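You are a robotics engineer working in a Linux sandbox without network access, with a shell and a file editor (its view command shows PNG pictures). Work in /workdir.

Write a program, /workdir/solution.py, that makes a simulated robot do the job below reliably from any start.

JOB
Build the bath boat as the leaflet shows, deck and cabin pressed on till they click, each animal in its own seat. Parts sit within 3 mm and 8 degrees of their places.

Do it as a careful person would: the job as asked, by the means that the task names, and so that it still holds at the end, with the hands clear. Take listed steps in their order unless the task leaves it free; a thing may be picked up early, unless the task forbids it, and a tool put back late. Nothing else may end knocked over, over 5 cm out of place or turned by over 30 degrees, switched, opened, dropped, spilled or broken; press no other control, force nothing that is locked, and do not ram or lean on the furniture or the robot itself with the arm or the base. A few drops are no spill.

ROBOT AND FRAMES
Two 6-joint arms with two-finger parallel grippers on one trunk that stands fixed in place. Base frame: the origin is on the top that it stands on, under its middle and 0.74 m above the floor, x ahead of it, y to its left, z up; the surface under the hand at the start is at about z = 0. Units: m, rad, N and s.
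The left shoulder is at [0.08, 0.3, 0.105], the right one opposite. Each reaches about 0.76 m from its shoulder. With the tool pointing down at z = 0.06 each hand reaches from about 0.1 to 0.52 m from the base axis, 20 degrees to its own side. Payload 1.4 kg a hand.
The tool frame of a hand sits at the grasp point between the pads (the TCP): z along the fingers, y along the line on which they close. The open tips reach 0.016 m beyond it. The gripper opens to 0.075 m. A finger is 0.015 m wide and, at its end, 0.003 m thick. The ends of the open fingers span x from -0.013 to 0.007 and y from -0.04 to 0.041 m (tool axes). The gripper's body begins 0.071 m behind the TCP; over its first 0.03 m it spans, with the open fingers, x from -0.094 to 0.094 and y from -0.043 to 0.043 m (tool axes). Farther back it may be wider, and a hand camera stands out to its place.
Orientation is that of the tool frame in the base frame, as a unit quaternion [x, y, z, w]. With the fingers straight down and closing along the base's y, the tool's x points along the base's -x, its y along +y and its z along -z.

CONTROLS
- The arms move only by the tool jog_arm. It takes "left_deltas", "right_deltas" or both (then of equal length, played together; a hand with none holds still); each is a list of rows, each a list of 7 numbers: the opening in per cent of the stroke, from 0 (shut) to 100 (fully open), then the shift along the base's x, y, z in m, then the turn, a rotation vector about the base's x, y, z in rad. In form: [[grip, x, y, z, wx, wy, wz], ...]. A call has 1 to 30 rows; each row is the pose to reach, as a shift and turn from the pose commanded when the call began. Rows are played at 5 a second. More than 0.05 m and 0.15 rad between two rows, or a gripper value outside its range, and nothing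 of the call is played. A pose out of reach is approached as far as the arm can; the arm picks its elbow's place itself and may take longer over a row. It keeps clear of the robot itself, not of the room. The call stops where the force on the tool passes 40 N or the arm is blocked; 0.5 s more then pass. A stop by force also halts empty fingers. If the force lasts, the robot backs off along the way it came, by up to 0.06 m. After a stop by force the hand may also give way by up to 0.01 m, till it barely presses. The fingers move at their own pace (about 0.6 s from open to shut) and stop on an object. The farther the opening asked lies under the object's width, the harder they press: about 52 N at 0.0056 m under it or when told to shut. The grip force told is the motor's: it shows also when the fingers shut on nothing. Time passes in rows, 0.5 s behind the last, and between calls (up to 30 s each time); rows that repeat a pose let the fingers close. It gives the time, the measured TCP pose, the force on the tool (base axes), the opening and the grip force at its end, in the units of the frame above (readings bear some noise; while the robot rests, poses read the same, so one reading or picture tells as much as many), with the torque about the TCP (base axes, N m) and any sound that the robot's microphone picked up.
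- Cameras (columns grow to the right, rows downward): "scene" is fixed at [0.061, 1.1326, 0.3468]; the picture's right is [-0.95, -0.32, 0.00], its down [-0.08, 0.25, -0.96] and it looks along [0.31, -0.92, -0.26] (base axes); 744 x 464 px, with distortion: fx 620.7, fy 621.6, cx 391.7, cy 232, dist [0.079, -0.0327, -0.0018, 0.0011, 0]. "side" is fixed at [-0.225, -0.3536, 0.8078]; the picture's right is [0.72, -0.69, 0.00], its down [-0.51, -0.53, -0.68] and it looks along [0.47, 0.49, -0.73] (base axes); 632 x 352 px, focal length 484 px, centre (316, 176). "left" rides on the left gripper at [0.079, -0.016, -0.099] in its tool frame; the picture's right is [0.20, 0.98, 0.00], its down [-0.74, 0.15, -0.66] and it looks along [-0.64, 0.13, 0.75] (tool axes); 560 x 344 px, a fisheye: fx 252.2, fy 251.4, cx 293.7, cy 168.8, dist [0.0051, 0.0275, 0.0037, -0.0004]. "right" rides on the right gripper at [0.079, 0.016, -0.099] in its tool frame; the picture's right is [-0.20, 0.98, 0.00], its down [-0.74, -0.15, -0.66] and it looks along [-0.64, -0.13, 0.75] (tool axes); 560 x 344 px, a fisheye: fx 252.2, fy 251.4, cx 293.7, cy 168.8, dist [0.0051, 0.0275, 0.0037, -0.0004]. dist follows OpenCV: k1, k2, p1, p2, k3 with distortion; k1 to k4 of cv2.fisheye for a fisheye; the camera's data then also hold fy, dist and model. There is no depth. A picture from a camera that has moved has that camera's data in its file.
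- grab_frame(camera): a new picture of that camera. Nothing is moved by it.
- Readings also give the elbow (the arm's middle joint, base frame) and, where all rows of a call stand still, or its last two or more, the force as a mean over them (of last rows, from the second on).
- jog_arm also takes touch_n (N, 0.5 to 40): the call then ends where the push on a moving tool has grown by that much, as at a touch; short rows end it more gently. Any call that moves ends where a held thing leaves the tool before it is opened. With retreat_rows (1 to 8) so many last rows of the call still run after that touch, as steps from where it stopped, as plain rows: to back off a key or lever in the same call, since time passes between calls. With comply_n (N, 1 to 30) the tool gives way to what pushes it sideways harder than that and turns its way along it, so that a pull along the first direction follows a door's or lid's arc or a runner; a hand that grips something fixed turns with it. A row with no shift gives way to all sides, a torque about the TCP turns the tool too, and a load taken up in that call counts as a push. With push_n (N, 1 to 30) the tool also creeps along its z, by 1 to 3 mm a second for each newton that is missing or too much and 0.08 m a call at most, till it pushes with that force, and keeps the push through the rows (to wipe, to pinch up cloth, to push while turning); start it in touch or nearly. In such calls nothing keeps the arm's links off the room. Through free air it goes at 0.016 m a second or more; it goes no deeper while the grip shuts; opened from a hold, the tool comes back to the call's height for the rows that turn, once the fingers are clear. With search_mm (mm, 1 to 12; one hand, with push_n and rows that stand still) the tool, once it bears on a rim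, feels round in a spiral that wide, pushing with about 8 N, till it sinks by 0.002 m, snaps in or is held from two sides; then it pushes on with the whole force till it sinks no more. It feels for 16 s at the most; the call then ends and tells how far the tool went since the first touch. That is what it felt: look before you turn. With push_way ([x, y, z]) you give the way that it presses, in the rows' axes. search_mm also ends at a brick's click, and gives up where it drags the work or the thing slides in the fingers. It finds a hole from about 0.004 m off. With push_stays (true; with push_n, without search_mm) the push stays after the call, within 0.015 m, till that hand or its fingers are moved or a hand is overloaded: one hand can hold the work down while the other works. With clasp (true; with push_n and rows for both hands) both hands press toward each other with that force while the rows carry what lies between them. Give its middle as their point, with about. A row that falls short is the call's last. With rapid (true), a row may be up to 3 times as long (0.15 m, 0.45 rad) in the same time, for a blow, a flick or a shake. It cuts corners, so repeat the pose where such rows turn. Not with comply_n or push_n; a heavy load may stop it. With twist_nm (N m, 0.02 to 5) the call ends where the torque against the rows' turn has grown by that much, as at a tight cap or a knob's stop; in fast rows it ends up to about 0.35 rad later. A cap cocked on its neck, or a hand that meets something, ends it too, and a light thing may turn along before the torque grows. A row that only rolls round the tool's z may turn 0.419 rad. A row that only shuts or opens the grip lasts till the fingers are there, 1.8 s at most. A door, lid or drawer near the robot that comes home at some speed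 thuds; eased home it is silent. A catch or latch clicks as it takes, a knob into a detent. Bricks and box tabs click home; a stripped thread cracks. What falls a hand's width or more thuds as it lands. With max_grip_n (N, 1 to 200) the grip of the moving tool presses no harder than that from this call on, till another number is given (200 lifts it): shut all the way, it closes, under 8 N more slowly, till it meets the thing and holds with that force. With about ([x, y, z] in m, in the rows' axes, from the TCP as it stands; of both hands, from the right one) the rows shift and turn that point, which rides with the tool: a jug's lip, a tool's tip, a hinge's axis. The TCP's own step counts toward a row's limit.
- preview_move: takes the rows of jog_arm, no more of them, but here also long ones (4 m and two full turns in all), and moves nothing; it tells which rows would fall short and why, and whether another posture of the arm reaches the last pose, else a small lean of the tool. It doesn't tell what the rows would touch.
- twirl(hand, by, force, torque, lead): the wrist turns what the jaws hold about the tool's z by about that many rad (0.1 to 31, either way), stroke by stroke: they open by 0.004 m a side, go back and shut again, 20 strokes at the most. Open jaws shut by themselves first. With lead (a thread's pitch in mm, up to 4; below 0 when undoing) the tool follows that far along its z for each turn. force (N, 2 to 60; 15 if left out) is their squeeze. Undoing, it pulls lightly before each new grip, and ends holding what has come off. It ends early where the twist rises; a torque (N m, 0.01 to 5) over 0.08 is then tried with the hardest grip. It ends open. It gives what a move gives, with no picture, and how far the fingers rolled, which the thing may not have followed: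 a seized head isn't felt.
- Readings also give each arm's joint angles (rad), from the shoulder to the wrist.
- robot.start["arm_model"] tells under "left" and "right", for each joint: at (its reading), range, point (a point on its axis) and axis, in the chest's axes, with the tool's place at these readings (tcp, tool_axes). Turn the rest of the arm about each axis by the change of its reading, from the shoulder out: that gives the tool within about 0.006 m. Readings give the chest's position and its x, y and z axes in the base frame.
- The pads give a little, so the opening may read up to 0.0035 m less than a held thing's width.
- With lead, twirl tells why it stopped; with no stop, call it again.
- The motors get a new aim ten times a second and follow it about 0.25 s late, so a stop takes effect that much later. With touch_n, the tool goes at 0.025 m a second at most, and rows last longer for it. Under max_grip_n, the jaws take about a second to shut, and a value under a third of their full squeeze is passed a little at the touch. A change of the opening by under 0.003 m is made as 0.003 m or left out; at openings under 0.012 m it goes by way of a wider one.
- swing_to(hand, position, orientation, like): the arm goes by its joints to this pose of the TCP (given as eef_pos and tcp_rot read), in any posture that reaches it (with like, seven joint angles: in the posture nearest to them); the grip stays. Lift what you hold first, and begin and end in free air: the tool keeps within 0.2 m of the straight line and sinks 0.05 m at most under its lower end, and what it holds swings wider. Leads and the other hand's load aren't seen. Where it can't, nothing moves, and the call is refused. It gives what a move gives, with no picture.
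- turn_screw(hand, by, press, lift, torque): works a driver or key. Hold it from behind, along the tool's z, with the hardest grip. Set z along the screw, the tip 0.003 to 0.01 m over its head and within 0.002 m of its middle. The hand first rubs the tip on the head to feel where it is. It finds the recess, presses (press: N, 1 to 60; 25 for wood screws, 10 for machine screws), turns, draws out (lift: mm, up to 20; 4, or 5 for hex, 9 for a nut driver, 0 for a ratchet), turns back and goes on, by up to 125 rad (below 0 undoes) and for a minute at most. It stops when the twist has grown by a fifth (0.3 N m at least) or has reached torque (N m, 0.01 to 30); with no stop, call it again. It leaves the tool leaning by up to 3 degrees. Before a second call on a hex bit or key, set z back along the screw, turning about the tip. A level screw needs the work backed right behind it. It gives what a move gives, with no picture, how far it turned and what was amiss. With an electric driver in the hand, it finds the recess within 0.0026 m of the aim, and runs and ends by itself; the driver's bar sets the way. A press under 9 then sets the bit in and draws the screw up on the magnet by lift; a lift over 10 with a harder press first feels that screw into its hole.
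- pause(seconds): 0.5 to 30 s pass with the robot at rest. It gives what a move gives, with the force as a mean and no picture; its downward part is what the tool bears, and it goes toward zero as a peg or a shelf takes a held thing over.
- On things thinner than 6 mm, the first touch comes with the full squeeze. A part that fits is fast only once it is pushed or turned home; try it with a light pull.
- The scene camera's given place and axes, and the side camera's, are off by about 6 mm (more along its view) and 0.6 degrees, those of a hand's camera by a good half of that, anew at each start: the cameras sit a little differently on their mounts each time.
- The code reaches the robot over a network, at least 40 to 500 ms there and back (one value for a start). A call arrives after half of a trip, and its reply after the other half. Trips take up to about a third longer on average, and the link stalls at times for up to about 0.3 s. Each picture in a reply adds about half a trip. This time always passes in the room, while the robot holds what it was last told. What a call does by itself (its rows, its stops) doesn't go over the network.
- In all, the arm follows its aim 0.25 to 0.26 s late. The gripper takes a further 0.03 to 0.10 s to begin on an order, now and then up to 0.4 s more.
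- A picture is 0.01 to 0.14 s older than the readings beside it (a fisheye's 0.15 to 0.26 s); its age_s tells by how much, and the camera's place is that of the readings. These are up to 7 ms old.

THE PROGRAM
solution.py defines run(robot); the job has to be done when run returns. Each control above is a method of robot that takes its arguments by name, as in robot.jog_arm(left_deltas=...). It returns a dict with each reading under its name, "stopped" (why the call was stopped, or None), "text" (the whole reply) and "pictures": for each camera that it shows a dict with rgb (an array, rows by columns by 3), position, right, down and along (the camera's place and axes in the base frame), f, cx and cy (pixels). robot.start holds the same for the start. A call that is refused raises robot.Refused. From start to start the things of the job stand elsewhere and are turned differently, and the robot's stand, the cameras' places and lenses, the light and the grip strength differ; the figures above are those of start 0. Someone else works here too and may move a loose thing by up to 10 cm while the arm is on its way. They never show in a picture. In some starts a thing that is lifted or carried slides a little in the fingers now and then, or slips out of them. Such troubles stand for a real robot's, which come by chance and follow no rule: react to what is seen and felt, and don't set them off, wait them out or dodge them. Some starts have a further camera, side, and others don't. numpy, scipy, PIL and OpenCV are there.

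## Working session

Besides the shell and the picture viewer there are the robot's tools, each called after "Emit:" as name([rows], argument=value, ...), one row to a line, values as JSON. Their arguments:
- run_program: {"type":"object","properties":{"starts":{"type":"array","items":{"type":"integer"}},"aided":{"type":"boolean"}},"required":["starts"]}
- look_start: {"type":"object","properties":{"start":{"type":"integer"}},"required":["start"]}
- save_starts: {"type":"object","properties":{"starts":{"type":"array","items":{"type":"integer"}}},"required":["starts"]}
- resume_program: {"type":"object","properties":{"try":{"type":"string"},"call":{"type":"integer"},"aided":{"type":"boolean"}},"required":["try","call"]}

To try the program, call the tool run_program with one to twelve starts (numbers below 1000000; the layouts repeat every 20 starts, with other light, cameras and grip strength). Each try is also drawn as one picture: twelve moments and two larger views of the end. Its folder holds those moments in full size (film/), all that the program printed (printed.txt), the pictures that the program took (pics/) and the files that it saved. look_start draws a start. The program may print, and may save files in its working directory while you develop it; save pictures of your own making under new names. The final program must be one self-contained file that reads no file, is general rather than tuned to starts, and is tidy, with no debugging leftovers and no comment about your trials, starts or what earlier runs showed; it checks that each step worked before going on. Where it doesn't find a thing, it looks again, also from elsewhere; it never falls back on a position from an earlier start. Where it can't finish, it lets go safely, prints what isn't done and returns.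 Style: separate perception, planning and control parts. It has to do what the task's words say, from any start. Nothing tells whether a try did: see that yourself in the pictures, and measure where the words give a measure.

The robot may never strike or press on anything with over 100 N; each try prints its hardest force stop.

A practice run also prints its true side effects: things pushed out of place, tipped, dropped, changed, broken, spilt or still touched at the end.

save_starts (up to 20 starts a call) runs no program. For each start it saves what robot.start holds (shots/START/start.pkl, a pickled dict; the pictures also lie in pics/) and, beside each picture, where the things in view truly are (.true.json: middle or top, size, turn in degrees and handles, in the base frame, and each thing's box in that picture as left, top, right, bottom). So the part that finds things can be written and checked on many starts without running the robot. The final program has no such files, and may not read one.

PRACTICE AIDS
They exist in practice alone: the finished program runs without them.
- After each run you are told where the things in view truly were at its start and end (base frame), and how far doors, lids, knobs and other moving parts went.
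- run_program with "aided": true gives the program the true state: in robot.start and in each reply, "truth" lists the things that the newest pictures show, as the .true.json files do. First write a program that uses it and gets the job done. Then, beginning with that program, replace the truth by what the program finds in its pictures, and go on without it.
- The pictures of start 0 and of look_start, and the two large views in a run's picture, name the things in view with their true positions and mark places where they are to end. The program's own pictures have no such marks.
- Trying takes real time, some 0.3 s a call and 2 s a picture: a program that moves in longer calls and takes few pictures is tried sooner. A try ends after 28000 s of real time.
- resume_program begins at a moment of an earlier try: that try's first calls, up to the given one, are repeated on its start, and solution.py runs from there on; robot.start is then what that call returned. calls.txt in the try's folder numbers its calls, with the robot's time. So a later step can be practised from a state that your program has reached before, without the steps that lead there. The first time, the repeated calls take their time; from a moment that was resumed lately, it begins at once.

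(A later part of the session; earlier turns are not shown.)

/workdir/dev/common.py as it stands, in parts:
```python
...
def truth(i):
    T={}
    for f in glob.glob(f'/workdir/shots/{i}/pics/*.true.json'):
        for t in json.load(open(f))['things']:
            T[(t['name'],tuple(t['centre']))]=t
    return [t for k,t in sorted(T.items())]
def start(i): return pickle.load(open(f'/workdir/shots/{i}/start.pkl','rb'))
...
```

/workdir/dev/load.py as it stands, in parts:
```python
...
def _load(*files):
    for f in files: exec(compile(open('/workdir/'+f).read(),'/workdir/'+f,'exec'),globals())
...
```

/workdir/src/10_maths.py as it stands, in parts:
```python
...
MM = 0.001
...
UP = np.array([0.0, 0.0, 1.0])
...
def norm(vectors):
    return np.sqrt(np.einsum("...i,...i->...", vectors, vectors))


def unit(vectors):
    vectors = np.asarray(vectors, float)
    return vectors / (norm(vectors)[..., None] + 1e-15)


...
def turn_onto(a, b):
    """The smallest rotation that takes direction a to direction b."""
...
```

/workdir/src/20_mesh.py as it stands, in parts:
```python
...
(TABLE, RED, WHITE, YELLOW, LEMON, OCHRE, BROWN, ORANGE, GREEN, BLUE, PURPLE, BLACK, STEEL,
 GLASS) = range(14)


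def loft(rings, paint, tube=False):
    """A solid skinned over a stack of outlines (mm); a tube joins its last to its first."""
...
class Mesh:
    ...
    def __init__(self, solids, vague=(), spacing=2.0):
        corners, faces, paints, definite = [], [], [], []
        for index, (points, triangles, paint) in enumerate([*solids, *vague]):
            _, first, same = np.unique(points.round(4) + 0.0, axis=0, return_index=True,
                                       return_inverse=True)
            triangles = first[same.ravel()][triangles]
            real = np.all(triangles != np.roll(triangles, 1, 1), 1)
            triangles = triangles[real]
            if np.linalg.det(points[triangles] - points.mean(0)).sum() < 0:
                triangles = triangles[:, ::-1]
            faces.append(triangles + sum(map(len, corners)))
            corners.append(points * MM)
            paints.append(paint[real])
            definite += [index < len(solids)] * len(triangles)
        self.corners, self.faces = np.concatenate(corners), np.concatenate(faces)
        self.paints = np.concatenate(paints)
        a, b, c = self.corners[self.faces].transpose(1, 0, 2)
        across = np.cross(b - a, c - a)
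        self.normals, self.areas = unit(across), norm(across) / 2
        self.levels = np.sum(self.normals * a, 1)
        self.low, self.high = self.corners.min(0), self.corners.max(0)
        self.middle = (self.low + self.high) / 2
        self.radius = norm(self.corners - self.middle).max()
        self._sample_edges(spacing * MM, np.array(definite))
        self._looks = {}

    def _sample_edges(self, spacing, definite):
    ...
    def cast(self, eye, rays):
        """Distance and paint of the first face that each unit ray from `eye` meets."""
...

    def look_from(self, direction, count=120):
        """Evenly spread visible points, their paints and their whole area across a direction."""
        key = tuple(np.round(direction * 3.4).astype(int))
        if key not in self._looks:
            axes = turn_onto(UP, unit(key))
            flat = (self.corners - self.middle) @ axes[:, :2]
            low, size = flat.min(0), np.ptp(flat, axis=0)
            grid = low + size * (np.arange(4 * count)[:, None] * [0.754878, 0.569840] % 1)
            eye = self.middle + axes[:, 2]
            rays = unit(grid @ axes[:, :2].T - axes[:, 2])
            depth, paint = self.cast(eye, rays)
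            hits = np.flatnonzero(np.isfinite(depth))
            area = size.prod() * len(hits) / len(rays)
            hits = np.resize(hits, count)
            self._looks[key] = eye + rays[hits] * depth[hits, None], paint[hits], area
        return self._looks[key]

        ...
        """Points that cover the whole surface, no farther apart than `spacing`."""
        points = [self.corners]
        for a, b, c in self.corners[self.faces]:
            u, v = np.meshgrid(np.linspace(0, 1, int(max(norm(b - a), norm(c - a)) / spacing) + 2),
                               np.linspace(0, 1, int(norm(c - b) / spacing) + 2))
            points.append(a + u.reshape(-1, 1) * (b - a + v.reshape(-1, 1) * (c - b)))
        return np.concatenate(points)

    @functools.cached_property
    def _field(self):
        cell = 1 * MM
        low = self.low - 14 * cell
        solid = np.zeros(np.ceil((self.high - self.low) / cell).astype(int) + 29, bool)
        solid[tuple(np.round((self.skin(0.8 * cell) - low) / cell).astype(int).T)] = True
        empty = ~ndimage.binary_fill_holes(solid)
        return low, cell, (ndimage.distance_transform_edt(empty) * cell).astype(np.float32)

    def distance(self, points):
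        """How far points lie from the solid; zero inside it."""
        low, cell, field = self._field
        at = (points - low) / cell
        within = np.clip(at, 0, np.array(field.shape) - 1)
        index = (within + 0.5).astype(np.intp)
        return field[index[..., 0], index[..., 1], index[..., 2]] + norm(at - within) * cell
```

```bash
cd /workdir && cat src/24_robot.py src/30_view.py dev/pal0.py dev/load.py dev/common.py
```

```text
# ======================================================================================
# Models: the robot
# ======================================================================================

SIDES = {"left": 1, "right": -1}
UPPER_ARM, FOREARM, ELBOW_RISE, WRIST_DROP = 0.264, 0.245, 0.06, 0.074
WRIST_TO_TOOL = np.array([0.044, 0, 0.1663])
JOINT_LOW = np.array([-2.583, -1.535, 0.035, -1.535, 0.035, -2.059])
JOINT_HIGH = np.array([3.019, 2.059, 3.054, 1.535, 3.106, 2.059])
STROKE = 0.075
FINGER_TIP = 0.0157

FINGER_SECTIONS = [  # z, front and back x, inner and outer y at the front, inner y at the back
    (-56.7, 4.8, -80, 3.8, 25.3, 3.8), (-50.2, 4.8, -65.7, 3.2, 25.1, 3.8),
    (-11.2, 6.7, -29.2, 0.7, 7.1, 0.6), (15.7, 6.1, -5.5, -0.1, 2.7, -0.2)]


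def finger_mesh(sign):
    return Mesh([loft([[(back, sign * heel, z), (front, sign * inner, z), (front, sign * outer, z),
                        (back, sign * (heel + outer) / 2, z)]
                       for z, front, back, inner, outer, heel in FINGER_SECTIONS], BLACK)])


FINGERS = [finger_mesh(sign) for sign in BOTH]
PALM = Mesh([], [prism(rectangle(-94, 4, -64, 64), -84, -54, BLACK),
                 rod((-44, 0, -84), (-44, 0, -195), (31, 31), BLACK)])
LINKS = [
    Mesh([], [prism(centred(76, 204), -110, -100, BLACK), rod((0, 0, -105), (0, 0, -35), (42, 36), BLACK)]),
    Mesh([], [prism(centred(90, 76, 10), -40, 35, BLACK)]),
    Mesh([], [prism(centred(62, 62), 0, 200, WHITE), prism(centred(74, 74), 200, 298, BLACK)]),
    Mesh([], [prism(rectangle(50, 220, -28, 28), 32, 88, WHITE), prism(centred(90, 74, 15), -30, 92, BLACK)]),
    Mesh([], [prism(centred(66, 70), -35, 33, BLACK), rod((25, 0, -74), (98, 0, -74), (35, 35), BLACK)]),
]
POST = Mesh([], [rod((0, 0, 0), (0, 0, 45), (52, 52), WHITE), rod((0, 0, 45), (0, 0, 100), (42, 30), BLACK),
                 rod((0, 0, 80), (-175, 0, 560), (22, 22), BLACK)])


def foot_of(sign):
    return shift(0.06, 0.3 * sign, 0.105)


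def link_frames(sign, q):
    """The frames of an ideal arm's foot, five links and tool, stacked on the third-last axis."""
    q = np.moveaxis(np.asarray(q), -1, 0)
    steps = [pose(rot_z(-sign * q[0])), pose(rot_y(q[1]), (0.02, 0, 0)),
             pose(rot_y(q[2] - np.pi / 2), (0, 0, UPPER_ARM)),
             pose(rot_y(q[3] - np.pi / 2), (FOREARM, 0, ELBOW_RISE)),
             pose(rot_x(sign * (q[4] - np.pi / 2)), (0, 0, -WRIST_DROP)),
             pose(rot_z(sign * q[5])) @ pose(DOWN) @ pose(None, WRIST_TO_TOOL)]
    foot = np.broadcast_to(foot_of(sign), steps[0].shape)
    return np.stack(list(itertools.accumulate(steps, np.matmul, initial=foot)), -3)


def ideal_tool(sign, q):
    return link_frames(sign, q)[..., 6, :, :]


def ideal_joints(sign, tool):
    """The joints that take an ideal arm's tool to a pose; NaN where it is too far."""
    wrist = tool[..., :3, 3] - tool[..., :3, :3] @ WRIST_TO_TOOL - foot_of(sign)[:3, 3]
    bearing = np.arctan2(wrist[..., 1], wrist[..., 0])
    turn = rot_z(-bearing) @ tool[..., :3, :3] @ DOWN
    pitch = np.arctan2(turn[..., 0, 2], turn[..., 2, 2])
    out = norm(wrist[..., :2]) - 0.02 + WRIST_DROP * np.sin(pitch)
    up = wrist[..., 2] + WRIST_DROP * np.cos(pitch)
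    lower_arm = math.hypot(FOREARM, ELBOW_RISE)
    cosine = (out ** 2 + up ** 2 - UPPER_ARM ** 2 - lower_arm ** 2) / (2 * UPPER_ARM * lower_arm)
    bend = np.arccos(np.where(np.abs(cosine) < 1, cosine, np.nan))
    shoulder = np.arctan2(out, up) - np.arctan2(lower_arm * np.sin(bend),
                                                UPPER_ARM + lower_arm * cosine)
    elbow = bend + math.atan2(ELBOW_RISE, FOREARM)
    return np.stack([-sign * bearing, shoulder, elbow, wrap(pitch + np.pi - shoulder - elbow),
                     np.pi / 2 - sign * np.arcsin(np.clip(turn[..., 1, 2], -1, 1)),
                     sign * np.arctan2(turn[..., 1, 0], turn[..., 1, 1])], -1)


def joint_twists(sign, frames):
    """How each joint moves and turns the tool: a 6 x 6 matrix with a column for each."""
    axes = np.array([-sign * frames[1, :3, 2], frames[2, :3, 1], frames[3, :3, 1],
                     frames[4, :3, 1], sign * frames[5, :3, 0], -sign * frames[6, :3, 2]])
    pivots = frames[[1, 2, 3, 4, 5, 5], :3, 3]
    return np.c_[np.cross(axes, frames[6, :3, 3] - pivots), axes].T


def gravity_torques(sign, q):
    """The torque (N m) that the arm's own weight puts on each joint."""
    frames = link_frames(sign, q)
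    twists, tool = joint_twists(sign, frames), frames[6, :3, 3]
    shoulder, elbow, forearm_end, wrist = frames[2:6, :3, 3]
    loads = [((shoulder + elbow) / 2, 1.4), ((elbow + forearm_end) / 2, 1.0),
             ((forearm_end + wrist) / 2, 0.45), (wrist, 0.4), (carry(frames[6], (-0.03, 0, -0.1)), 0.8)]
    torques = np.zeros(6)
    for last, (centre, mass) in enumerate(loads, 2):
        weight = -9.81 * mass * UP
        torques[:last] += (np.r_[weight, np.cross(centre - tool, weight)] @ twists)[:last]
    return torques


# ======================================================================================
# Perception: pictures, colours and edges
# ======================================================================================


def colour_features(colour):
    """Two chromaticities and the log brightness of colours given relative to the table's."""
    total = colour.sum(-1) + 0.06
    return np.stack([(colour[..., 0] - colour[..., 1]) / total,
                     (colour[..., 2] - colour[..., 1]) / total, np.log(total / 3)], -1)


def colour_misfit(features, paint):
    """Squared Mahalanobis distance of colour features from a paint."""
    gap = features - PAINT_MEAN[paint]
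    return np.einsum("...i,...ij,...j->...", gap, PAINT_SHARPNESS[paint], gap)


class View:
    """One picture with its lens and the pose that its camera is believed to have had."""

    def __init__(self, picture):
        self.rgb = np.asarray(picture["rgb"], np.float32)
        self.height, self.width = self.rgb.shape[:2]
        self.fisheye = picture.get("model") == "fisheye"
        self.focal = np.array([picture["f"], picture.get("fy", picture["f"])], float)
        self.centre = np.array([picture["cx"], picture["cy"]], float) - PIXEL_CENTRE
        self.bend = np.array(picture.get("dist", np.zeros(5)), float)
        axes = np.array([picture["right"], picture["down"], picture["along"]], float).T
        self.pose = pose(Rotation.from_matrix(axes).as_matrix(), picture["position"])
        self.colour = self.rgb / 128

    def project(self, points):
        """Pixels of points given in the camera's frame."""
        k = self.bend
        if self.fisheye:
            off_axis = norm(points[..., :2]) + 1e-12
            angle = np.arctan2(off_axis, points[..., 2])
            a2 = angle * angle
            scale = angle * (1 + a2 * (k[0] + a2 * (k[1] + a2 * (k[2] + a2 * k[3])))) / off_axis
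            return points[..., :2] * scale[..., None] * self.focal + self.centre
        depth = np.maximum(points[..., 2], 0.8 * norm(points[..., :2]) + 1e-9)
        x, y = points[..., 0] / depth, points[..., 1] / depth
        r2 = x * x + y * y
        scale = 1 + r2 * (k[0] + r2 * (k[1] + r2 * k[4]))
        flat = np.stack([x * scale + 2 * k[2] * x * y + k[3] * (r2 + 2 * x * x),
                         y * scale + 2 * k[3] * x * y + k[2] * (r2 + 2 * y * y)], -1)
        return flat * self.focal + self.centre

    def rays(self, pixels):
        """Unit rays through pixels, in the camera's frame."""
        flat = (np.asarray(pixels, float) - self.centre) / self.focal
        for _ in range(6):
            if self.fisheye:
                angle = norm(flat)[..., None]
                rays = np.concatenate([flat * np.sinc(angle / np.pi), np.cos(angle)], -1)
            else:
                rays = unit(np.concatenate([flat, np.ones_like(flat[..., :1])], -1))
            flat = flat + 0.85 * (pixels - self.project(rays)) / self.focal
        return rays

    def shows(self, pixels, border=2):
        inside = np.all((pixels > border) & (pixels < [self.width - 1 - border,
                                                       self.height - 1 - border]), -1)
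        return inside & (norm(pixels - self.centre) < (LENS_CIRCLE if self.fisheye else 1e4))

    def pixels(self, points):
        return self.project(carry(invert(self.pose), points))

    def sample(self, pixels, image=None):
        image = self.colour if image is None else image
        grid = pixels.reshape(-1, pixels.shape[-2], 2).astype(np.float32)
        values = cv2.remap(image, grid, None, cv2.INTER_LINEAR, borderMode=cv2.BORDER_REPLICATE)
        return values.reshape(pixels.shape[:-1] + image.shape[2:])


def cast_scene(bodies, eye, rays):
    """Distance, paint and index of the first of the (mesh, pose) bodies along each ray."""
    depth, paint = np.full(len(rays), np.inf), np.full(len(rays), TABLE)
    owner = np.full(len(rays), -1)
    for index, (mesh, frame) in enumerate(bodies):
        far, met = mesh.cast((eye - frame[:3, 3]) @ frame[:3, :3], rays @ frame[:3, :3])
        nearer = far < depth
        depth[nearer], paint[nearer], owner[nearer] = far[nearer], met[nearer], index
    return depth, paint, owner


class Edges:
    """The edges that one body should show in a view, and the likely matches of each."""

    def __init__(self, view, bodies, index, reach, most=500):
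        mesh, frame = bodies[index]
        self.view = view
        in_camera = invert(view.pose) @ frame
        chosen = mesh.outline_samples(invert(in_camera)[:3, 3])
        points = carry(in_camera, mesh.edge_points[chosen])
        pixels = view.project(points)
        along = view.project(points + mesh.edge_ways[chosen] @ in_camera[:3, :3].T) - pixels
        keep = np.flatnonzero(view.shows(pixels, 4) & (norm(along) > 0.3))
        thinning = max(len(keep) / most, 1)
        keep = keep[np.arange(0, len(keep) - 0.5, thinning).astype(int)]
        chosen, points, pixels, along = chosen[keep], points[keep], pixels[keep], along[keep]
        across = unit(along) @ [[0, 1], [-1, 0]]
        keep, paints = self._visible(bodies, index, points, pixels, across)
        self.chosen, self.pixels, self.across = chosen[keep], pixels[keep], across[keep]
        self.points, self.paints = mesh.edge_points[self.chosen], paints[keep]
        self.weights = np.minimum(norm(along[keep]) * thinning, 6) / 4
        self._match(reach)

    def _visible(self, bodies, index, points, pixels, across):
        beside = pixels[:, None] + across[:, None] * np.array([-0.7, 0.7, -2.5, 2.5])[:, None]
        rays = self.view.rays(beside.reshape(-1, 2)) @ self.view.pose[:3, :3].T
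        depth, paint, owner = (a.reshape(-1, 4)
                               for a in cast_scene(bodies, self.view.pose[:3, 3], rays))
        distance = norm(points)[:, None]
        behind, slack = depth - distance, 0.012 * distance + 0.5 * MM
        own = (owner == index) & (np.abs(behind) < 3 * slack)
        covered = (behind < -slack) & ((owner != index) | (behind < -3 * slack))
        flush = (paint[:, 0] == paint[:, 1]) & np.all(behind[:, :2] < -0.3 * slack, 1)
        keep = own[:, :2].any(1) & ~covered[:, :2].any(1) & ~flush
        keep &= ~np.any(covered[:, 2:] & (owner[:, 2:] != index), 1)
        return keep, paint[:, :2]

    def _match(self, reach):
        """Up to three candidate offsets across each edge, with their plausibility."""
        count = len(self.points)
        self.offsets, self.scores = np.zeros((count, 3)), np.zeros((count, 3))
        if count == 0:
            return
        steps = np.arange(-2 * math.ceil(reach) - 4, 2 * math.ceil(reach) + 5) / 2
        along = self.across @ [[0, 1], [-1, 0]]
        line = self.pixels[:, None] + self.across[:, None] * steps[:, None]
        profile = sum(self.view.sample(line + along[:, None] * k) for k in (-1.2, 0, 1.2)) / 3
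        slope = norm(ndimage.correlate1d(profile, [-0.25, -0.5, -0.5, 0, 0.5, 0.5, 0.25], 1))
        below, peak, above = slope[:, 3:-5], slope[:, 4:-4], slope[:, 5:-3]
        row, at = np.nonzero((peak > below) & (peak >= above) & (peak > 0.025))
        below, peak, above = below[row, at], peak[row, at], above[row, at]
        offset = steps[at + 4] + 0.25 * (above - below) / (2 * peak - below - above)
        seen = colour_features(np.stack([profile[row, at], profile[row, at + 8]], 1))
        paints = self.paints[row]
        likeness = 1 / (1 + colour_misfit(seen, paints) / 25)
        likeness = np.where(paints == TABLE, np.maximum(likeness, 0.5), likeness).prod(1)
        expected = (PAINT_MEAN[paints[:, 1]] - PAINT_MEAN[paints[:, 0]]) * [1, 1, 0.1]
        change = (seen[:, 1] - seen[:, 0]) * [1, 1, 0.1]
        agreement = np.sum(change * expected, 1) / (np.sum(expected ** 2, 1) + 1e-9)
        agreement = np.where(paints[:, 0] == paints[:, 1], 0.6, np.clip(1.6 * agreement, 0, 1))
        agreement = np.where(np.any(paints == STEEL, 1), np.maximum(agreement, 0.5), agreement)
        score, offsets = np.zeros((2, count, len(steps)))
        score[row, at] = agreement ** 2 * likeness * peak ** 2 / (peak ** 2 + 0.08 ** 2)
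        offsets[row, at] = offset
        best = np.argsort(-score * np.exp(-0.5 * (np.roll(steps, -4) / reach) ** 2), 1)[:, :3]
        self.offsets = np.take_along_axis(offsets, best, 1)
        self.scores = np.take_along_axis(score, best, 1)

    def pull(self, in_camera, spread):
        """Residuals (px), their weights, and their gradients by each point in the camera."""
        points = carry(in_camera, self.points)
        probes = self.view.project(points[:, None] + np.r_[np.zeros((1, 3)), np.eye(3) * 1e-6])
        moved = np.sum((probes - self.pixels[:, None]) * self.across[:, None], 2)
        gaps = self.offsets - moved[:, :1]
        belief = self.scores * np.exp(-0.5 * (gaps / spread) ** 2)
        total = belief.sum(1)
        residuals = np.sum(belief * gaps, 1) / (total + 1e-12)
        weights = self.weights * total / (total + 0.08) * np.sqrt(self.scores.max(1))
        return residuals, weights, (moved[:, 1:] - moved[:, :1]) * 1e6, points

    def support(self, in_camera):
        """The share of the expected edges that the picture bears out."""
        return self.pull(in_camera, 0.8)[1].sum() / (self.weights.sum() + 1e-9)


PIXEL_CENTRE=0.0;LENS_CIRCLE=292
_pal=np.array([(112,130,146),(140,35,30),(165,163,157),(140,112,22),(160,142,35),(135,95,28),(95,45,28),(160,62,25),(55,115,55),(30,60,115),(80,45,115),(45,45,46),(105,108,112),(120,135,142)],float)
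PAINT_MEAN=colour_features(_pal/_pal[0])
_sd=np.array([(.02,.02,.3),(.09,.04,.4),(.025,.025,.3),(.04,.07,.4),(.04,.07,.4),(.04,.07,.4),(.08,.05,.4),(.07,.05,.4),(.07,.07,.4),(.04,.06,.4),(.06,.06,.4),(.04,.04,.4),(.03,.03,.6),(.04,.04,.4)])
PAINT_SHARPNESS=np.array([np.diag(1/s**2) for s in _sd])
def balance(v):
    s=cv2.blur(v.rgb,(5,5))[::4,::4];px=np.stack(np.meshgrid(np.arange(0,v.width,4),np.arange(0,v.height,4)),-1).astype(float)
    r=v.rays(px)@v.pose[:3,:3].T;ok=v.shows(px)&(r[...,2]<-.3)&(s.mean(-1)>45)
    s=s[ok];f=colour_features(s/128)[:,:2];b=f[:,1]-f[:,0];k=(b>.01)&(b<.16)&(abs(f[:,0]+f[:,1])<.06)
    s=s[k];f=f[k];m=np.median(f,0)
    for _ in range(4): k=norm(f-m)<.02;m=f[k].mean(0)
    v.white=np.median(s[k],0);v.colour=v.rgb/v.white
import os
os.environ.setdefault('OPENBLAS_NUM_THREADS','1')
import pickle,json,glob,time,sys
def _load(*files):
    for f in files: exec(compile(open('/workdir/'+f).read(),'/workdir/'+f,'exec'),globals())
_load('src/00_header.py','src/10_maths.py','src/20_mesh.py')
np.set_printoptions(precision=4,suppress=True,linewidth=170)
import pickle,json,glob,numpy as np
def truth(i):
    T={}
    for f in glob.glob(f'/workdir/shots/{i}/pics/*.true.json'):
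        for t in json.load(open(f))['things']:
            T[(t['name'],tuple(t['centre']))]=t
    return [t for k,t in sorted(T.items())]
def start(i): return pickle.load(open(f'/workdir/shots/{i}/start.pkl','rb'))
import cv2
def camT(p):
    from kin0 import pose
    R=np.array([p['right'],p['down'],p['along']]).T;u,_,v=np.linalg.svd(R);return pose(u@v,p['position'])
def proj(p,Pc):
    x,y,z=Pc[...,0],Pc[...,1],Pc[...,2]
    if p.get('model')=='fisheye':
        r=np.hypot(x,y)+1e-12;t=np.arctan2(r,z);k=p['dist'];t2=t*t
        s=t*(1+t2*(k[0]+t2*(k[1]+t2*(k[2]+t2*k[3]))))/r
        return np.stack([p['f']*x*s+p['cx'],p['fy']*y*s+p['cy']],-1)
    x=x/z;y=y/z
    if 'dist' in p:
        k=p['dist'];r2=x*x+y*y;s=1+r2*(k[0]+r2*(k[1]+r2*k[4]))
        x,y=x*s+2*k[2]*x*y+k[3]*(r2+2*x*x),y*s+k[2]*(r2+2*y*y)+2*k[3]*x*y
    return np.stack([p['f']*x+p['cx'],p.get('fy',p['f'])*y+p['cy']],-1)
def rectify(p,o,ex,ey,w,h,C=None):
    C=camT(p) if C is None else C
    g=np.asarray(o)+np.arange(w)[None,:,None]*np.asarray(ex)+np.arange(h)[:,None,None]*np.asarray(ey)
    uv=proj(p,(g-C[:3,3])@C[:3,:3]).astype(np.float32)
    return cv2.remap(p['rgb'][:,:,::-1].copy(),uv[...,0],uv[...,1],cv2.INTER_CUBIC)
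```

View /workdir/start0/pics/000_scene.png

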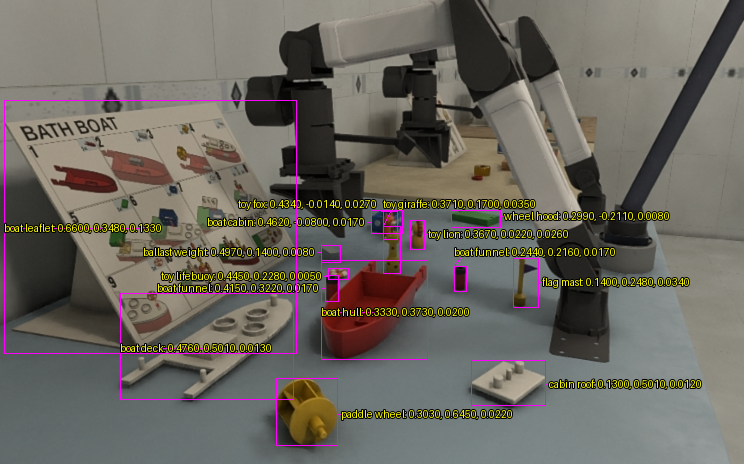

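```bash
cd /workdir && ls dev/v | head -80; cat dev/kin0.py; cat dev/lay.py; cat dev/armfit2.py; cat dev/crops.py; grep -n "MOUNT" dev/shapes.py; sed -n '/def overlay/,$p' dev/shapes.py
```

```text
a.png
b.png
c.png
scene0.png
scene10.png
side0.png
side10.png
import numpy as np, time, pickle, os, sys
from scipy.spatial.transform import Rotation as Rot
np.set_printoptions(precision=4,suppress=True,linewidth=170)
def rv(v): return Rot.from_rotvec(v).as_matrix()
def rlog(R): return Rot.from_matrix(R).as_rotvec()
def Rx(a): c,s=np.cos(a),np.sin(a); return np.array([[1,0,0],[0,c,-s],[0,s,c]])
def Ry(a): c,s=np.cos(a),np.sin(a); return np.array([[c,0,s],[0,1,0],[-s,0,c]])
def Rz(a): c,s=np.cos(a),np.sin(a); return np.array([[c,-s,0],[s,c,0],[0,0,1]])
def pose(R=np.eye(3),p=(0,0,0)):
    T=np.eye(4);T[:3,:3]=R;T[:3,3]=p;return T
def inv(T): return pose(T[:3,:3].T,-T[:3,:3].T@T[:3,3])
def wrap(a): return (a+np.pi)%(2*np.pi)-np.pi
DOWN=np.diag([-1.,1,-1])
SG={'left':1,'right':-1}
LO=np.array([-2.583,-1.5359,0.035,-1.5359,0.035,-2.0595]);HI=np.array([3.019,2.0595,3.054,1.5359,3.1067,2.0595])
L1=0.264;L2=np.hypot(.245,.06);A2=np.arctan2(.06,.245)
def fk(side,q,all=False):
    s=SG[side];R1=Rz(-s*q[0]);sh=np.array([.06,.3*s,.105])+R1@[.02,0,0]
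    el=sh+R1@Ry(q[1])@[0,0,L1]
    w=el+R1@Ry(q[1]+q[2]-np.pi/2)@[.245,0,.06]
    R4=R1@Ry(q[1]+q[2]+q[3]-np.pi)
    W=w+R4@[0,0,-.074]
    R=R4@Rx(s*(q[4]-np.pi/2))@Rz(s*q[5])@DOWN
    T=pose(R,W+R@[.044,0,.1663])
    return (T,sh,el,w,W) if all else T
def ik(side,T):
    s=SG[side];R=T[:3,:3];W=T[:3,3]-R@[.044,0,.1663]
    d=W-[.06,.3*s,.105];az=np.arctan2(d[1],d[0])
    M=Rz(-az)@R@DOWN
    b=np.arcsin(-M[1,2]);a=np.arctan2(M[0,2],M[2,2]);c=np.arctan2(M[1,0],M[1,1])
    x=np.hypot(d[0],d[1])-.02+.074*np.sin(a);z=d[2]+.074*np.cos(a)
    cs=(x*x+z*z-L1*L1-L2*L2)/(2*L1*L2)
    if abs(cs)>1: return None
    e=np.arccos(cs)
    q2=np.arctan2(x,z)-np.arctan2(L2*np.sin(e),L1+L2*cs);q3=e+A2
    q=np.array([-s*az,q2,q3,wrap(a+np.pi-q2-q3),s*b+np.pi/2,s*c])
    if np.any(q<LO) or np.any(q>HI): return None
    return q
def rd(r,side): return pose(Rot.from_quat(r[side+'_tcp_rot']).as_matrix(),r[side+'_eef_pos'])
def rq(r,side): return np.delete(r[side+'_joint angles'],2)
def toolpose(side,p,tilt=0,spin=0):
    """tool down, leaned outward by tilt, spun about own axis by spin relative to the arm's plane"""
    s=SG[side];az=np.arctan2(p[1]-.3*s,p[0]-.06)
    for _ in range(8):
        R=Rz(az)@Ry(-tilt)@Rz(spin)@DOWN
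        W=np.array(p)-R@[.044,0,.1663];az=np.arctan2(W[1]-.3*s,W[0]-.06)
    return pose(R,p)
class Bot:
    def __init__(s,robot):
        s.r=robot;s.last=robot.start;s.cmd={k:rd(robot.start,k) for k in SG};s.grip={k:100 for k in SG};s.log=[]
    def T(s,side): return rd(s.last,side)
    def q(s,side): return rq(s.last,side)
    def rows(s,side,Ts,grip=None,**kw):
        if grip is not None: s.grip[side]=grip
        for i in range(0,len(Ts),30):
            C=s.cmd[side];ch=Ts[i:i+30]
            rows=[[float(s.grip[side])]+list(map(float,T[:3,3]-C[:3,3]))+list(map(float,rlog(T[:3,:3]@C[:3,:3].T))) for T in ch]
            s.last=s.r.jog_arm(**{side+'_deltas':rows},**kw);s.cmd[side]=ch[-1]
            if s.last['stopped']:
                print('STOP',s.last['stopped']);s.cmd[side]=s.T(side);break
        return s.last
    def line(s,side,T,step=.03,rstep=.12,hold=0,**kw):
        C=s.cmd[side];d=T[:3,3]-C[:3,3];w=rlog(T[:3,:3]@C[:3,:3].T)
        n=int(max(1,np.ceil(np.linalg.norm(d)/step),np.ceil(np.linalg.norm(w)/rstep)))
        return s.rows(side,[pose(rv(w*k/n)@C[:3,:3],C[:3,3]+d*k/n) for k in range(1,n+1)]+[T]*hold,**kw)
    def joint(s,side,T,**kw):
        q0=ik(side,s.cmd[side]);q1=ik(side,T)
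        if q0 is None:q0=s.q(side)
        if q1 is None: print('unreachable',T[:3,3]);return None
        n=1
        while True:
            Ts=[s.cmd[side]]+[fk(side,q0+(q1-q0)*k/n) for k in range(1,n+1)]
            if all(np.linalg.norm(a[:3,3]-b[:3,3])<.04 and np.linalg.norm(rlog(a[:3,:3]@b[:3,:3].T))<.14 for a,b in zip(Ts,Ts[1:])):break
            n+=1
        return s.rows(side,Ts[1:],**kw)
    def shot(s,cam,tag=''):
        r=s.r.grab_frame(camera=cam)
        d={k:v for k,v in r.items() if k!='text'};d['tag']=tag;d['cmd']={k:v.copy() for k,v in s.cmd.items()};s.log.append(d);return r
    def save(s,name='log.pkl'): pickle.dump(s.log,open(name,'wb'))
from common import *
import numpy as np
from kin0 import *
COL={'hull':(40,40,200),'deck':(200,200,200),'weight':(120,120,120),'wheel':(0,200,230),'hood':(40,170,40),'cabin':(200,90,20),'roof':(255,255,255),'funnel':(0,0,120),'mast':(160,40,130),'lifebuoy':(0,120,255),'lion':(40,130,190),'giraffe':(60,255,255),'fox':(0,80,230),'leaflet':(150,150,100)}
def draw(i,S=330):
    im=np.full((int(1.15*S),int(1.8*S),3),70,np.uint8)
    def P(p): return (int((0.9-p[1])*S),int((0.95-p[0])*S))
    for s in (1,-1):
        for r in (.05,.41,.55,.65): cv2.circle(im,P((.06,.3*s)),int(r*S),(100,100,100),1,cv2.LINE_AA)
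    cv2.circle(im,P((0,0)),int(.045*S),(0,0,0),-1)
    for t in truth(i):
        n=t['name'].split()[-1]
        R=Rz(np.radians(t['yaw']))[:2,:2];c=np.array(t['centre'][:2]);h=np.array(t['size'][:2])/2
        if n not in COL: continue
        pts=[(-1,-1),(.5,-1),(1,0),(.5,1),(-1,1)] if n in('hull','deck','lion','fox','giraffe') else [(-1,-1),(1,-1),(1,1),(-1,1)]
        cv2.fillPoly(im,[np.array([P(c+R@(h*np.array(k))) for k in pts])],COL[n],cv2.LINE_AA)
    cv2.putText(im,str(i),(5,25),0,.9,(255,255,255),2)
    return im
if __name__=='__main__':
    from crops import tile
    cv2.imwrite('v/a.png',tile([draw(i) for i in range(12)],3));cv2.imwrite('v/b.png',tile([draw(i) for i in range(12,20)],3))
import load
from load import *
import kin0
from kin0 import SG,L1,Rx,Ry,Rz
D=pickle.load(open('armdata.pkl','rb'))
def chain(side,q):
    s=SG[side];R1=Rz(-s*q[0]);b=np.array([.06,.3*s,.105]);sh=b+R1@[.02,0,0]
    R2=R1@Ry(q[1]);el=sh+R2@[0,0,L1];R3=R1@Ry(q[1]+q[2]-np.pi/2);w=el+R3@[.245,0,.06]
    R4=R1@Ry(q[1]+q[2]+q[3]-np.pi);W=w+R4@[0,0,-.074];R5=R4@Rx(s*(q[4]-np.pi/2));R=R5@Rz(s*q[5])@DOWN
    P=np.array([b,sh,el,w,W,W]);A=np.array([-s*UP,R1[:,1],R1[:,1],R1[:,1],s*R4[:,0],s*R5[:,2]])
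    return P,A,pose(R,W+R@[.044,0,.1663]),(R1,R2,R3,R4,R5)
def feats(o,which):
    P,A,T,Rs=chain(o['side'],o['q']);c=o['C'][:3,3];J=np.c_[np.cross(A,c-P),A].T
    qc=kin0.ik(o['side'],o['cmd']);qc=o['q'] if qc is None else qc
    ms=[((P[1]+P[2])/2,1.4,1),((P[2]+P[3])/2,1.0,2),((P[3]+P[4])/2,.45,3),(P[4],.4,4),(carry(T,[-.03,0,-.1]),.8,5)]
    tau=np.array([sum(A[j]@np.cross(p-P[j],-9.81*m*UP) for p,m,l in ms if l>=j) for j in range(6)]);o['tau']=tau
    F={}
    for j in range(6):
        F['off%d'%j]=J[:,j]
        if j: F['flex%d'%j]=J[:,j]*tau[j]
        F['back%d'%j]=J[:,j]*np.clip((qc-o['q'])[j]/.005,-1,1)
        F['gain%d'%j]=J[:,j]*(o['q'][j]-[0,.4,1.5,1,1.57,0][j])
        if j in (3,4,5): F['play%d'%j]=J[:,j]*np.tanh(tau[j]/.1)
        F['sin%d'%j]=J[:,j]*np.sin(o['q'][j]);F['cos%d'%j]=J[:,j]*np.cos(o['q'][j])
    for k in range(3):
        e=np.eye(3)[k];F['bt%d'%k]=np.r_[e,0,0,0];F['br%d'%k]=np.r_[np.cross(e,c-P[0]*[1,1,0]),e]
        e=T[:3,k];F['tt%d'%k]=np.r_[e,0,0,0];F['tr%d'%k]=np.r_[np.cross(e,c-T[:3,3]),e]
        for j in range(5):
            e=Rs[j][:,k];F['lt%d%d'%(j,k)]=np.r_[e,0,0,0];F['lr%d%d'%(j,k)]=np.r_[np.cross(e,c-P[j+1]),e]
    return F
def fit(st,side,groups,show=True):
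    d=[o for o in D if o['st']==st and o['side']==side and o['sup']>.3 and np.sqrt(o['cov'][0,0])<.0006]
    Fs=[feats(o,0) for o in d];keys=[k for k in Fs[0] if any(k.startswith(g) for g in groups)]
    X=np.array([np.array([F[k] for k in keys]).T for F in Fs]);Y=np.array([difference(o['C'],o['T']@o['mount']) for o in d])
    W=np.array([np.linalg.inv(4*o['cov']+np.diag(np.r_[[.0005]*3,[.002]*3]**2)) for o in d]);w=np.ones(len(d))
    sg=np.array([.005 if k[:2] in('bt','tt','lt') else .004 if k[:4]=='flex' and k[4] in '12' else .04 for k in keys])
    for it in range(6):
        H=np.einsum('nik,nij,njl,n->kl',X,W,X,w)+np.diag(1/sg**2);b=np.einsum('nik,nij,nj,n->k',X,W,Y,w);x=np.linalg.solve(H,b);r=Y-X@x;m=np.einsum('ni,nij,nj->n',r,W,r);w=1/(1+m/12)
    print(st,side,len(d),groups,'med chi',np.median(m).round(1),'mad',(1.48*np.median(abs(r),0)*1000).round(1))
    if show: print('   ',' '.join(f'{k}={v*1000:.1f}({s*1000:.1f})' for k,v,s in zip(keys,x,np.sqrt(np.diag(np.linalg.inv(H))))))
    return d,r
if __name__=='__main__':
  for st,side in ((13,'left'),(8,'left'),(8,'right')):
    for g in (['off'],['off','flex'],['off','flex','bt','br'],['off','flex','bt','br','tt','tr'],['off','flex','bt','br','tt','tr','back'],['off','flex','bt','br','tt','tr','play'],['off','flex','bt','br','tt','tr','gain'],['off','flex','bt','br','tt','tr','lt','lr']):
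        fit(st,side,g,len(g)>3)
from common import *
from kin0 import *
def crop(l,c,half,n=300,C=None):
    p=list(l['pictures'].values())[0];C=camT(p) if C is None else C
    d=np.array(c)-C[:3,3];d/=np.linalg.norm(d);ex=np.cross(d,[0,0,1]);ex/=np.linalg.norm(ex);ey=np.cross(d,ex);r=2*half/n
    im=rectify(p,np.array(c)-half*(ex+ey),ex*r,ey*r,n,n,C)
    return np.clip(255*(im/190.)**.8,0,255).astype(np.uint8)
def tile(ims,cols):
    ims=list(ims)
    while len(ims)%cols: ims.append(ims[0]*0)
    return np.vstack([np.hstack(ims[k:k+cols]) for k in range(0,len(ims),cols)])
def top(l,name,z,w=1160,h=440,r=.00025,C=None):
    t=[t for t in l['truth'] if t['name'].endswith(name)][0];R=Rz(np.radians(t['yaw']))
    p=list(l['pictures'].values())[0]
    o=np.array([*t['centre'][:2],z])+R@[-w/2*r,h/2*r,0]
    im=rectify(p,o,R[:,0]*r,-R[:,1]*r,w,h,C);im=np.clip(255*(im/190.)**.8,0,255).astype(np.uint8)
    for x in range(-140,141,10): cv2.line(im,(int(w/2+x/r/1000),0),(int(w/2+x/r/1000),10 if x%50 else 25),(0,255,255),1)
    for y in range(-50,51,10): cv2.line(im,(0,int(h/2+y/r/1000)),(10 if y%50 else 25,int(h/2+y/r/1000)),(0,255,255),1)
    return im
94:MOUNT={s:pose(Rotation.from_matrix(np.array([[.203*g,-.7386,-.643],[.9792,.1533*g,.133*g],[0,-.6566,.7543]])).as_matrix(),(.079,-.0164*g,-.0988)) for s,g in (('left',1),('right',-1))}
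def overlay(v,bodies,idx=None,scale=3,edges=None,box=None):
    im=np.clip(255*(v.colour*np.array([112,130,146])/190.)**.8,0,255).astype(np.uint8)[:,:,::-1]
    im=cv2.resize(im,None,fx=scale,fy=scale,interpolation=cv2.INTER_CUBIC)
    for i in (range(len(bodies)) if idx is None else idx):
        e=Edges(v,bodies,i,2,most=3000);r,w,_,_=e.pull(invert(v.pose)@bodies[i][1],.8)
        for u,ww in zip(e.pixels,w/e.weights): cv2.circle(im,tuple(((u+.5)*scale*16-8).round().astype(int)),12,(0,255,0) if ww>.3 else (255,0,255),-1,cv2.LINE_AA,4)
    return im
def shape_jac(fn,p,keys,mesh):
    out={}
    for k in keys:
        q=dict(p);q[k]+=.01
        c=np.concatenate([s[0] for s in fn(q)])*MM;d=(c-mesh.corners)/.01
        out[k]=d[mesh.edge_ends[:,0]]*(1-mesh.edge_share[:,None])+d[mesh.edge_ends[:,1]]*mesh.edge_share[:,None]
    return out
```

```bash
cd /workdir && python3 - <<'EOF'
import re
s=open('src/20_mesh.py').read()
a=s.index("    def look_from(self")
s=s[:a]+'''    @functools.cached_property
    def _looks(self):
        count, looks = 96, []
        for direction in VIEWPOINTS:
            axes = turn_onto(UP, direction)
            flat = (self.corners - self.middle) @ axes[:, :2]
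            low, size = flat.min(0), np.ptp(flat, axis=0)
            grid = low + size * (np.arange(3 * count)[:, None] * [0.754878, 0.569840] % 1)
            eye, rays = self.middle + direction, unit(grid @ axes[:, :2].T - direction)
            depth, paint = self.cast(eye, rays)
            hits = np.flatnonzero(np.isfinite(depth))
            area = size.prod() * len(hits) / len(rays)
            hits = np.resize(hits, count)
            looks.append((eye + rays[hits] * depth[hits, None], paint[hits], area))
        return [np.array(column) for column in zip(*looks)]

    def looks_from(self, eyes):
        """For each eye: evenly spread visible points, their paints, and the area they stand for."""
        nearest = np.argmax((eyes - self.middle) @ VIEWPOINTS.T, -1)
        return [column[nearest] for column in self._looks]

    def skin(self, spacing):
        """Points that cover the whole surface, no farther apart than `spacing`."""
        points = [self.corners]
        for a, b, c in self.corners[self.faces]:
            u = np.linspace(0, 1, int(max(norm(b - a), norm(c - a)) / spacing) + 2)[:, None, None]
            v = np.linspace(0, 1, int(norm(c - b) / spacing) + 2)[:, None]
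            points.append((a + u * (b - a + v * (c - b))).reshape(-1, 3))
        return np.concatenate(points)

    @functools.cached_property
    def _field(self):
        cell = max(0.7 * MM, self.radius / 100)
        low = self.low - FIELD_MARGIN * cell
        size = np.ceil((self.high - self.low) / cell).astype(int) + 2 * FIELD_MARGIN + 1
        solid = np.zeros(size, bool)
        solid[tuple(np.round((self.skin(0.8 * cell) - low) / cell).astype(int).T)] = True
        empty = ~ndimage.binary_fill_holes(solid)
        return low, cell, ndimage.distance_transform_edt(empty).astype(np.float32)

    def distance(self, points):
        """How far points lie from the solid at least; zero inside it."""
        low, cell, field = self._field
        at = (points - low) / cell
        within = np.clip(at, 0, np.array(field.shape) - 1)
        index, beyond = (within + 0.5).astype(np.intp), norm(at - within)
        near = field[index[..., 0], index[..., 1], index[..., 2]]
        return cell * np.sqrt(near ** 2 + beyond * (beyond + 2 * FIELD_MARGIN))

'''
s=s.replace("        self._looks = {}\n","")
s=s.replace(''' GLASS) = range(14)
''',''' GLASS) = range(14)
VIEWPOINTS = sphere_points(110)
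FIELD_MARGIN = 12
''')
open('src/20_mesh.py','w').write(s)
s=open('src/10_maths.py').read()
s=s.rstrip('\n')+'''


def sphere_points(count):
    z = (2 * np.arange(count) + 1) / count - 1
    angle = np.arange(count) * np.pi * (3 - math.sqrt(5))
    return np.c_[np.sqrt(1 - z * z) * np.cos(angle), np.sqrt(1 - z * z) * np.sin(angle), z]


def root(covariance):
    """A matrix that turns unit noise (in rows) into noise of this covariance."""
    values, vectors = np.linalg.eigh(covariance)
    return (vectors * np.sqrt(np.maximum(values, 0))).T

'''
open('src/10_maths.py','w').write(s)
EOF
cat > dev/t7.py <<'EOF'
import load
load._load('src/22_shapes.py','src/24_robot.py','src/30_view.py','dev/pal0.py')
from load import *
for f in (hull_mesh,deck_mesh,ballast_mesh,wheel_mesh,hood_mesh,cabin_mesh,roof_mesh,funnel_mesh,mast_mesh,lifebuoy_mesh,lion_mesh,fox_mesh,giraffe_mesh,leaflet_mesh):
    t=time.time();m=f();t1=time.time();m._looks;t2=time.time();m._field;t3=time.time()
    print(f.__name__,len(m.faces),(m.low*1000).round(1),(m.high*1000).round(1),'%.2f %.2f %.2f'%(t1-t,t2-t1,t3-t2),m._field[2].shape)
from common import *
s=start(0);print({k:(v if k not in('pictures','text','arm_model') else '') for k,v in s.items()})
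print(truth(0)[:3])
for c,p in s['pictures'].items(): print(c,{k:v for k,v in p.items() if k!='rgb'})
EOF
cd dev && python3 t7.py
```

```text
hull_mesh 232 [-132.5  -45.5    0. ] [132.1  45.5  40. ] 0.00 0.03 0.16 (213, 90, 54)
deck_mesh 884 [-133.   -45.9    0. ] [132.9  45.9  25.3] 0.01 0.05 0.15 (214, 91, 43)
ballast_mesh 12 [-21.6  -8.5   0. ] [21.6  8.5 15.8] 0.00 0.02 0.02 (87, 50, 48)
wheel_mesh 752 [-22.8 -44.6  -0.3] [22.8 44.6 45.3] 0.00 0.05 0.15 (91, 153, 91)
hood_mesh 12 [-25.9 -46.    0. ] [25.9 46.  15.6] 0.00 0.02 0.06 (99, 157, 48)
cabin_mesh 512 [-30.2 -24.2   0. ] [30.2 24.2 33.4] 0.00 0.04 0.09 (112, 95, 73)
roof_mesh 216 [-33.9 -26.8   0. ] [33.9 26.8 23.2] 0.00 0.03 0.07 (122, 102, 59)
funnel_mesh 288 [-9.2 -9.2  0. ] [ 9.2  9.2 34. ] 0.00 0.03 0.03 (52, 52, 74)
mast_mesh 288 [-24.8  -8.8   0. ] [ 8.8  8.8 72.4] 0.00 0.03 0.05 (74, 51, 129)
lifebuoy_mesh 576 [-15.8 -15.8   0. ] [15.8 15.8 10. ] 0.00 0.04 0.03 (71, 71, 40)
lion_mesh 776 [-12.1 -17.5   0. ] [14.7 17.5 53.2] 0.00 0.05 0.07 (64, 76, 101)
fox_mesh 624 [-12.1 -12.1   0. ] [19.8 12.1 54.7] 0.00 0.04 0.06 (71, 60, 104)
giraffe_mesh 688 [-12.1 -16.6   0. ] [16.8 16.6 72.1] 0.00 0.04 0.08 (67, 73, 129)
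leaflet_mesh 32 [ -96.5 -210.    -0. ] [ 96.5 210.  265. ] 0.00 0.02 0.28 (98, 183, 125)
{'stopped': None, 'text': '', 'time_s': 0.0, 'left_eef_pos': [0.3979, 0.2941, 0.1156], 'left_tcp_rot': [-0.003, 1.0, -0.006, -0.006], 'left_wrist_force': [0.2, -0.5, 0.0], 'left_wrist_torque': [-0.05, -0.03, -0.01], 'left_width': 0.0751, 'left_grip_force': 0.1, 'left_joint angles': [0.009, 0.442, 0.0, 1.323, 1.389, 1.559, 0.014], 'left_elbow': [0.1929, 0.2991, 0.344], 'right_eef_pos': [0.3979, -0.2948, 0.1221], 'right_tcp_rot': [0.003, 1.0, 0.005, -0.01], 'right_wrist_force': [0.0, 0.1, -0.7], 'right_wrist_torque': [0.01, 0.0, 0.01], 'right_width': 0.0751, 'right_grip_force': 0.0, 'right_joint angles': [0.009, 0.452, 0.0, 1.283, 1.428, 1.56, 0.014], 'right_elbow': [0.1949, -0.299, 0.343], 'chest position': [-0.0, -0.0001, 0.105], 'chest axes': [[1.0, 0.0, 0.0], [0.0, 1.0, 0.0], [0.0, 0.0, 1.0]], 'pictures': '', 'arm_model': ''}
[{'name': 'ballast weight', 'centre': [0.497, 0.14, 0.008], 'size': [0.044, 0.018, 0.016], 'yaw': 137.0, 'tilt': 0, 'foot_top_z': [0.0, 0.016], 'box': [125, 126, 161, 162]}, {'name': 'boat cabin', 'centre': [0.462, -0.08, 0.017], 'size': [0.06, 0.048, 0.034], 'yaw': 89.0, 'tilt': 0, 'foot_top_z': [0.0, 0.034], 'box': [-8, 63, 42, 130]}, {'name': 'boat deck', 'centre': [0.476, 0.501, 0.013], 'size': [0.266, 0.092, 0.026], 'yaw': -92.0, 'tilt': 0, 'foot_top_z': [0.0, 0.026], 'box': [340, 147, 511, 238]}]
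scene {'position': array([0.061 , 1.1326, 0.3468]), 'right': array([-0.9486, -0.3166,  0.    ]), 'down': array([-0.0833,  0.2496, -0.9648]), 'along': array([ 0.3054, -0.9151, -0.2631]), 'f': 620.7, 'cx': 391.7, 'cy': 232.0, 'fy': 621.6, 'dist': array([ 0.079 , -0.0327, -0.0018,  0.0011,  0.    ]), 'model': 'radial', 'age_s': 0.061}
right {'position': array([ 0.3218, -0.2787,  0.2237]), 'right': array([0.2092, 0.9779, 0.0061]), 'down': array([ 0.7523, -0.165 ,  0.6378]), 'along': array([ 0.6248, -0.1288, -0.7702]), 'f': 252.2, 'cx': 293.7, 'cy': 168.8, 'fy': 251.4, 'dist': array([ 0.0051,  0.0275,  0.0037, -0.0004]), 'model': 'fisheye', 'age_s': 0.212}
left {'position': array([0.3201, 0.2786, 0.2155]), 'right': array([-0.207 ,  0.9783, -0.0078]), 'down': array([0.7469, 0.1631, 0.6447]), 'along': array([ 0.632 ,  0.1276, -0.7645]), 'f': 252.2, 'cx': 293.7, 'cy': 168.8, 'fy': 251.4, 'dist': array([ 0.0051,  0.0275,  0.0037, -0.0004]), 'model': 'fisheye', 'age_s': 0.192}
side {'position': array([-0.225 , -0.3536,  0.8078]), 'right': array([ 0.7203, -0.6936,  0.    ]), 'down': array([-0.5059, -0.5254, -0.6841]), 'along': array([ 0.4745,  0.4928, -0.7294]), 'f': 483.6, 'cx': 316.0, 'cy': 176.0, 'age_s': 0.087}
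```

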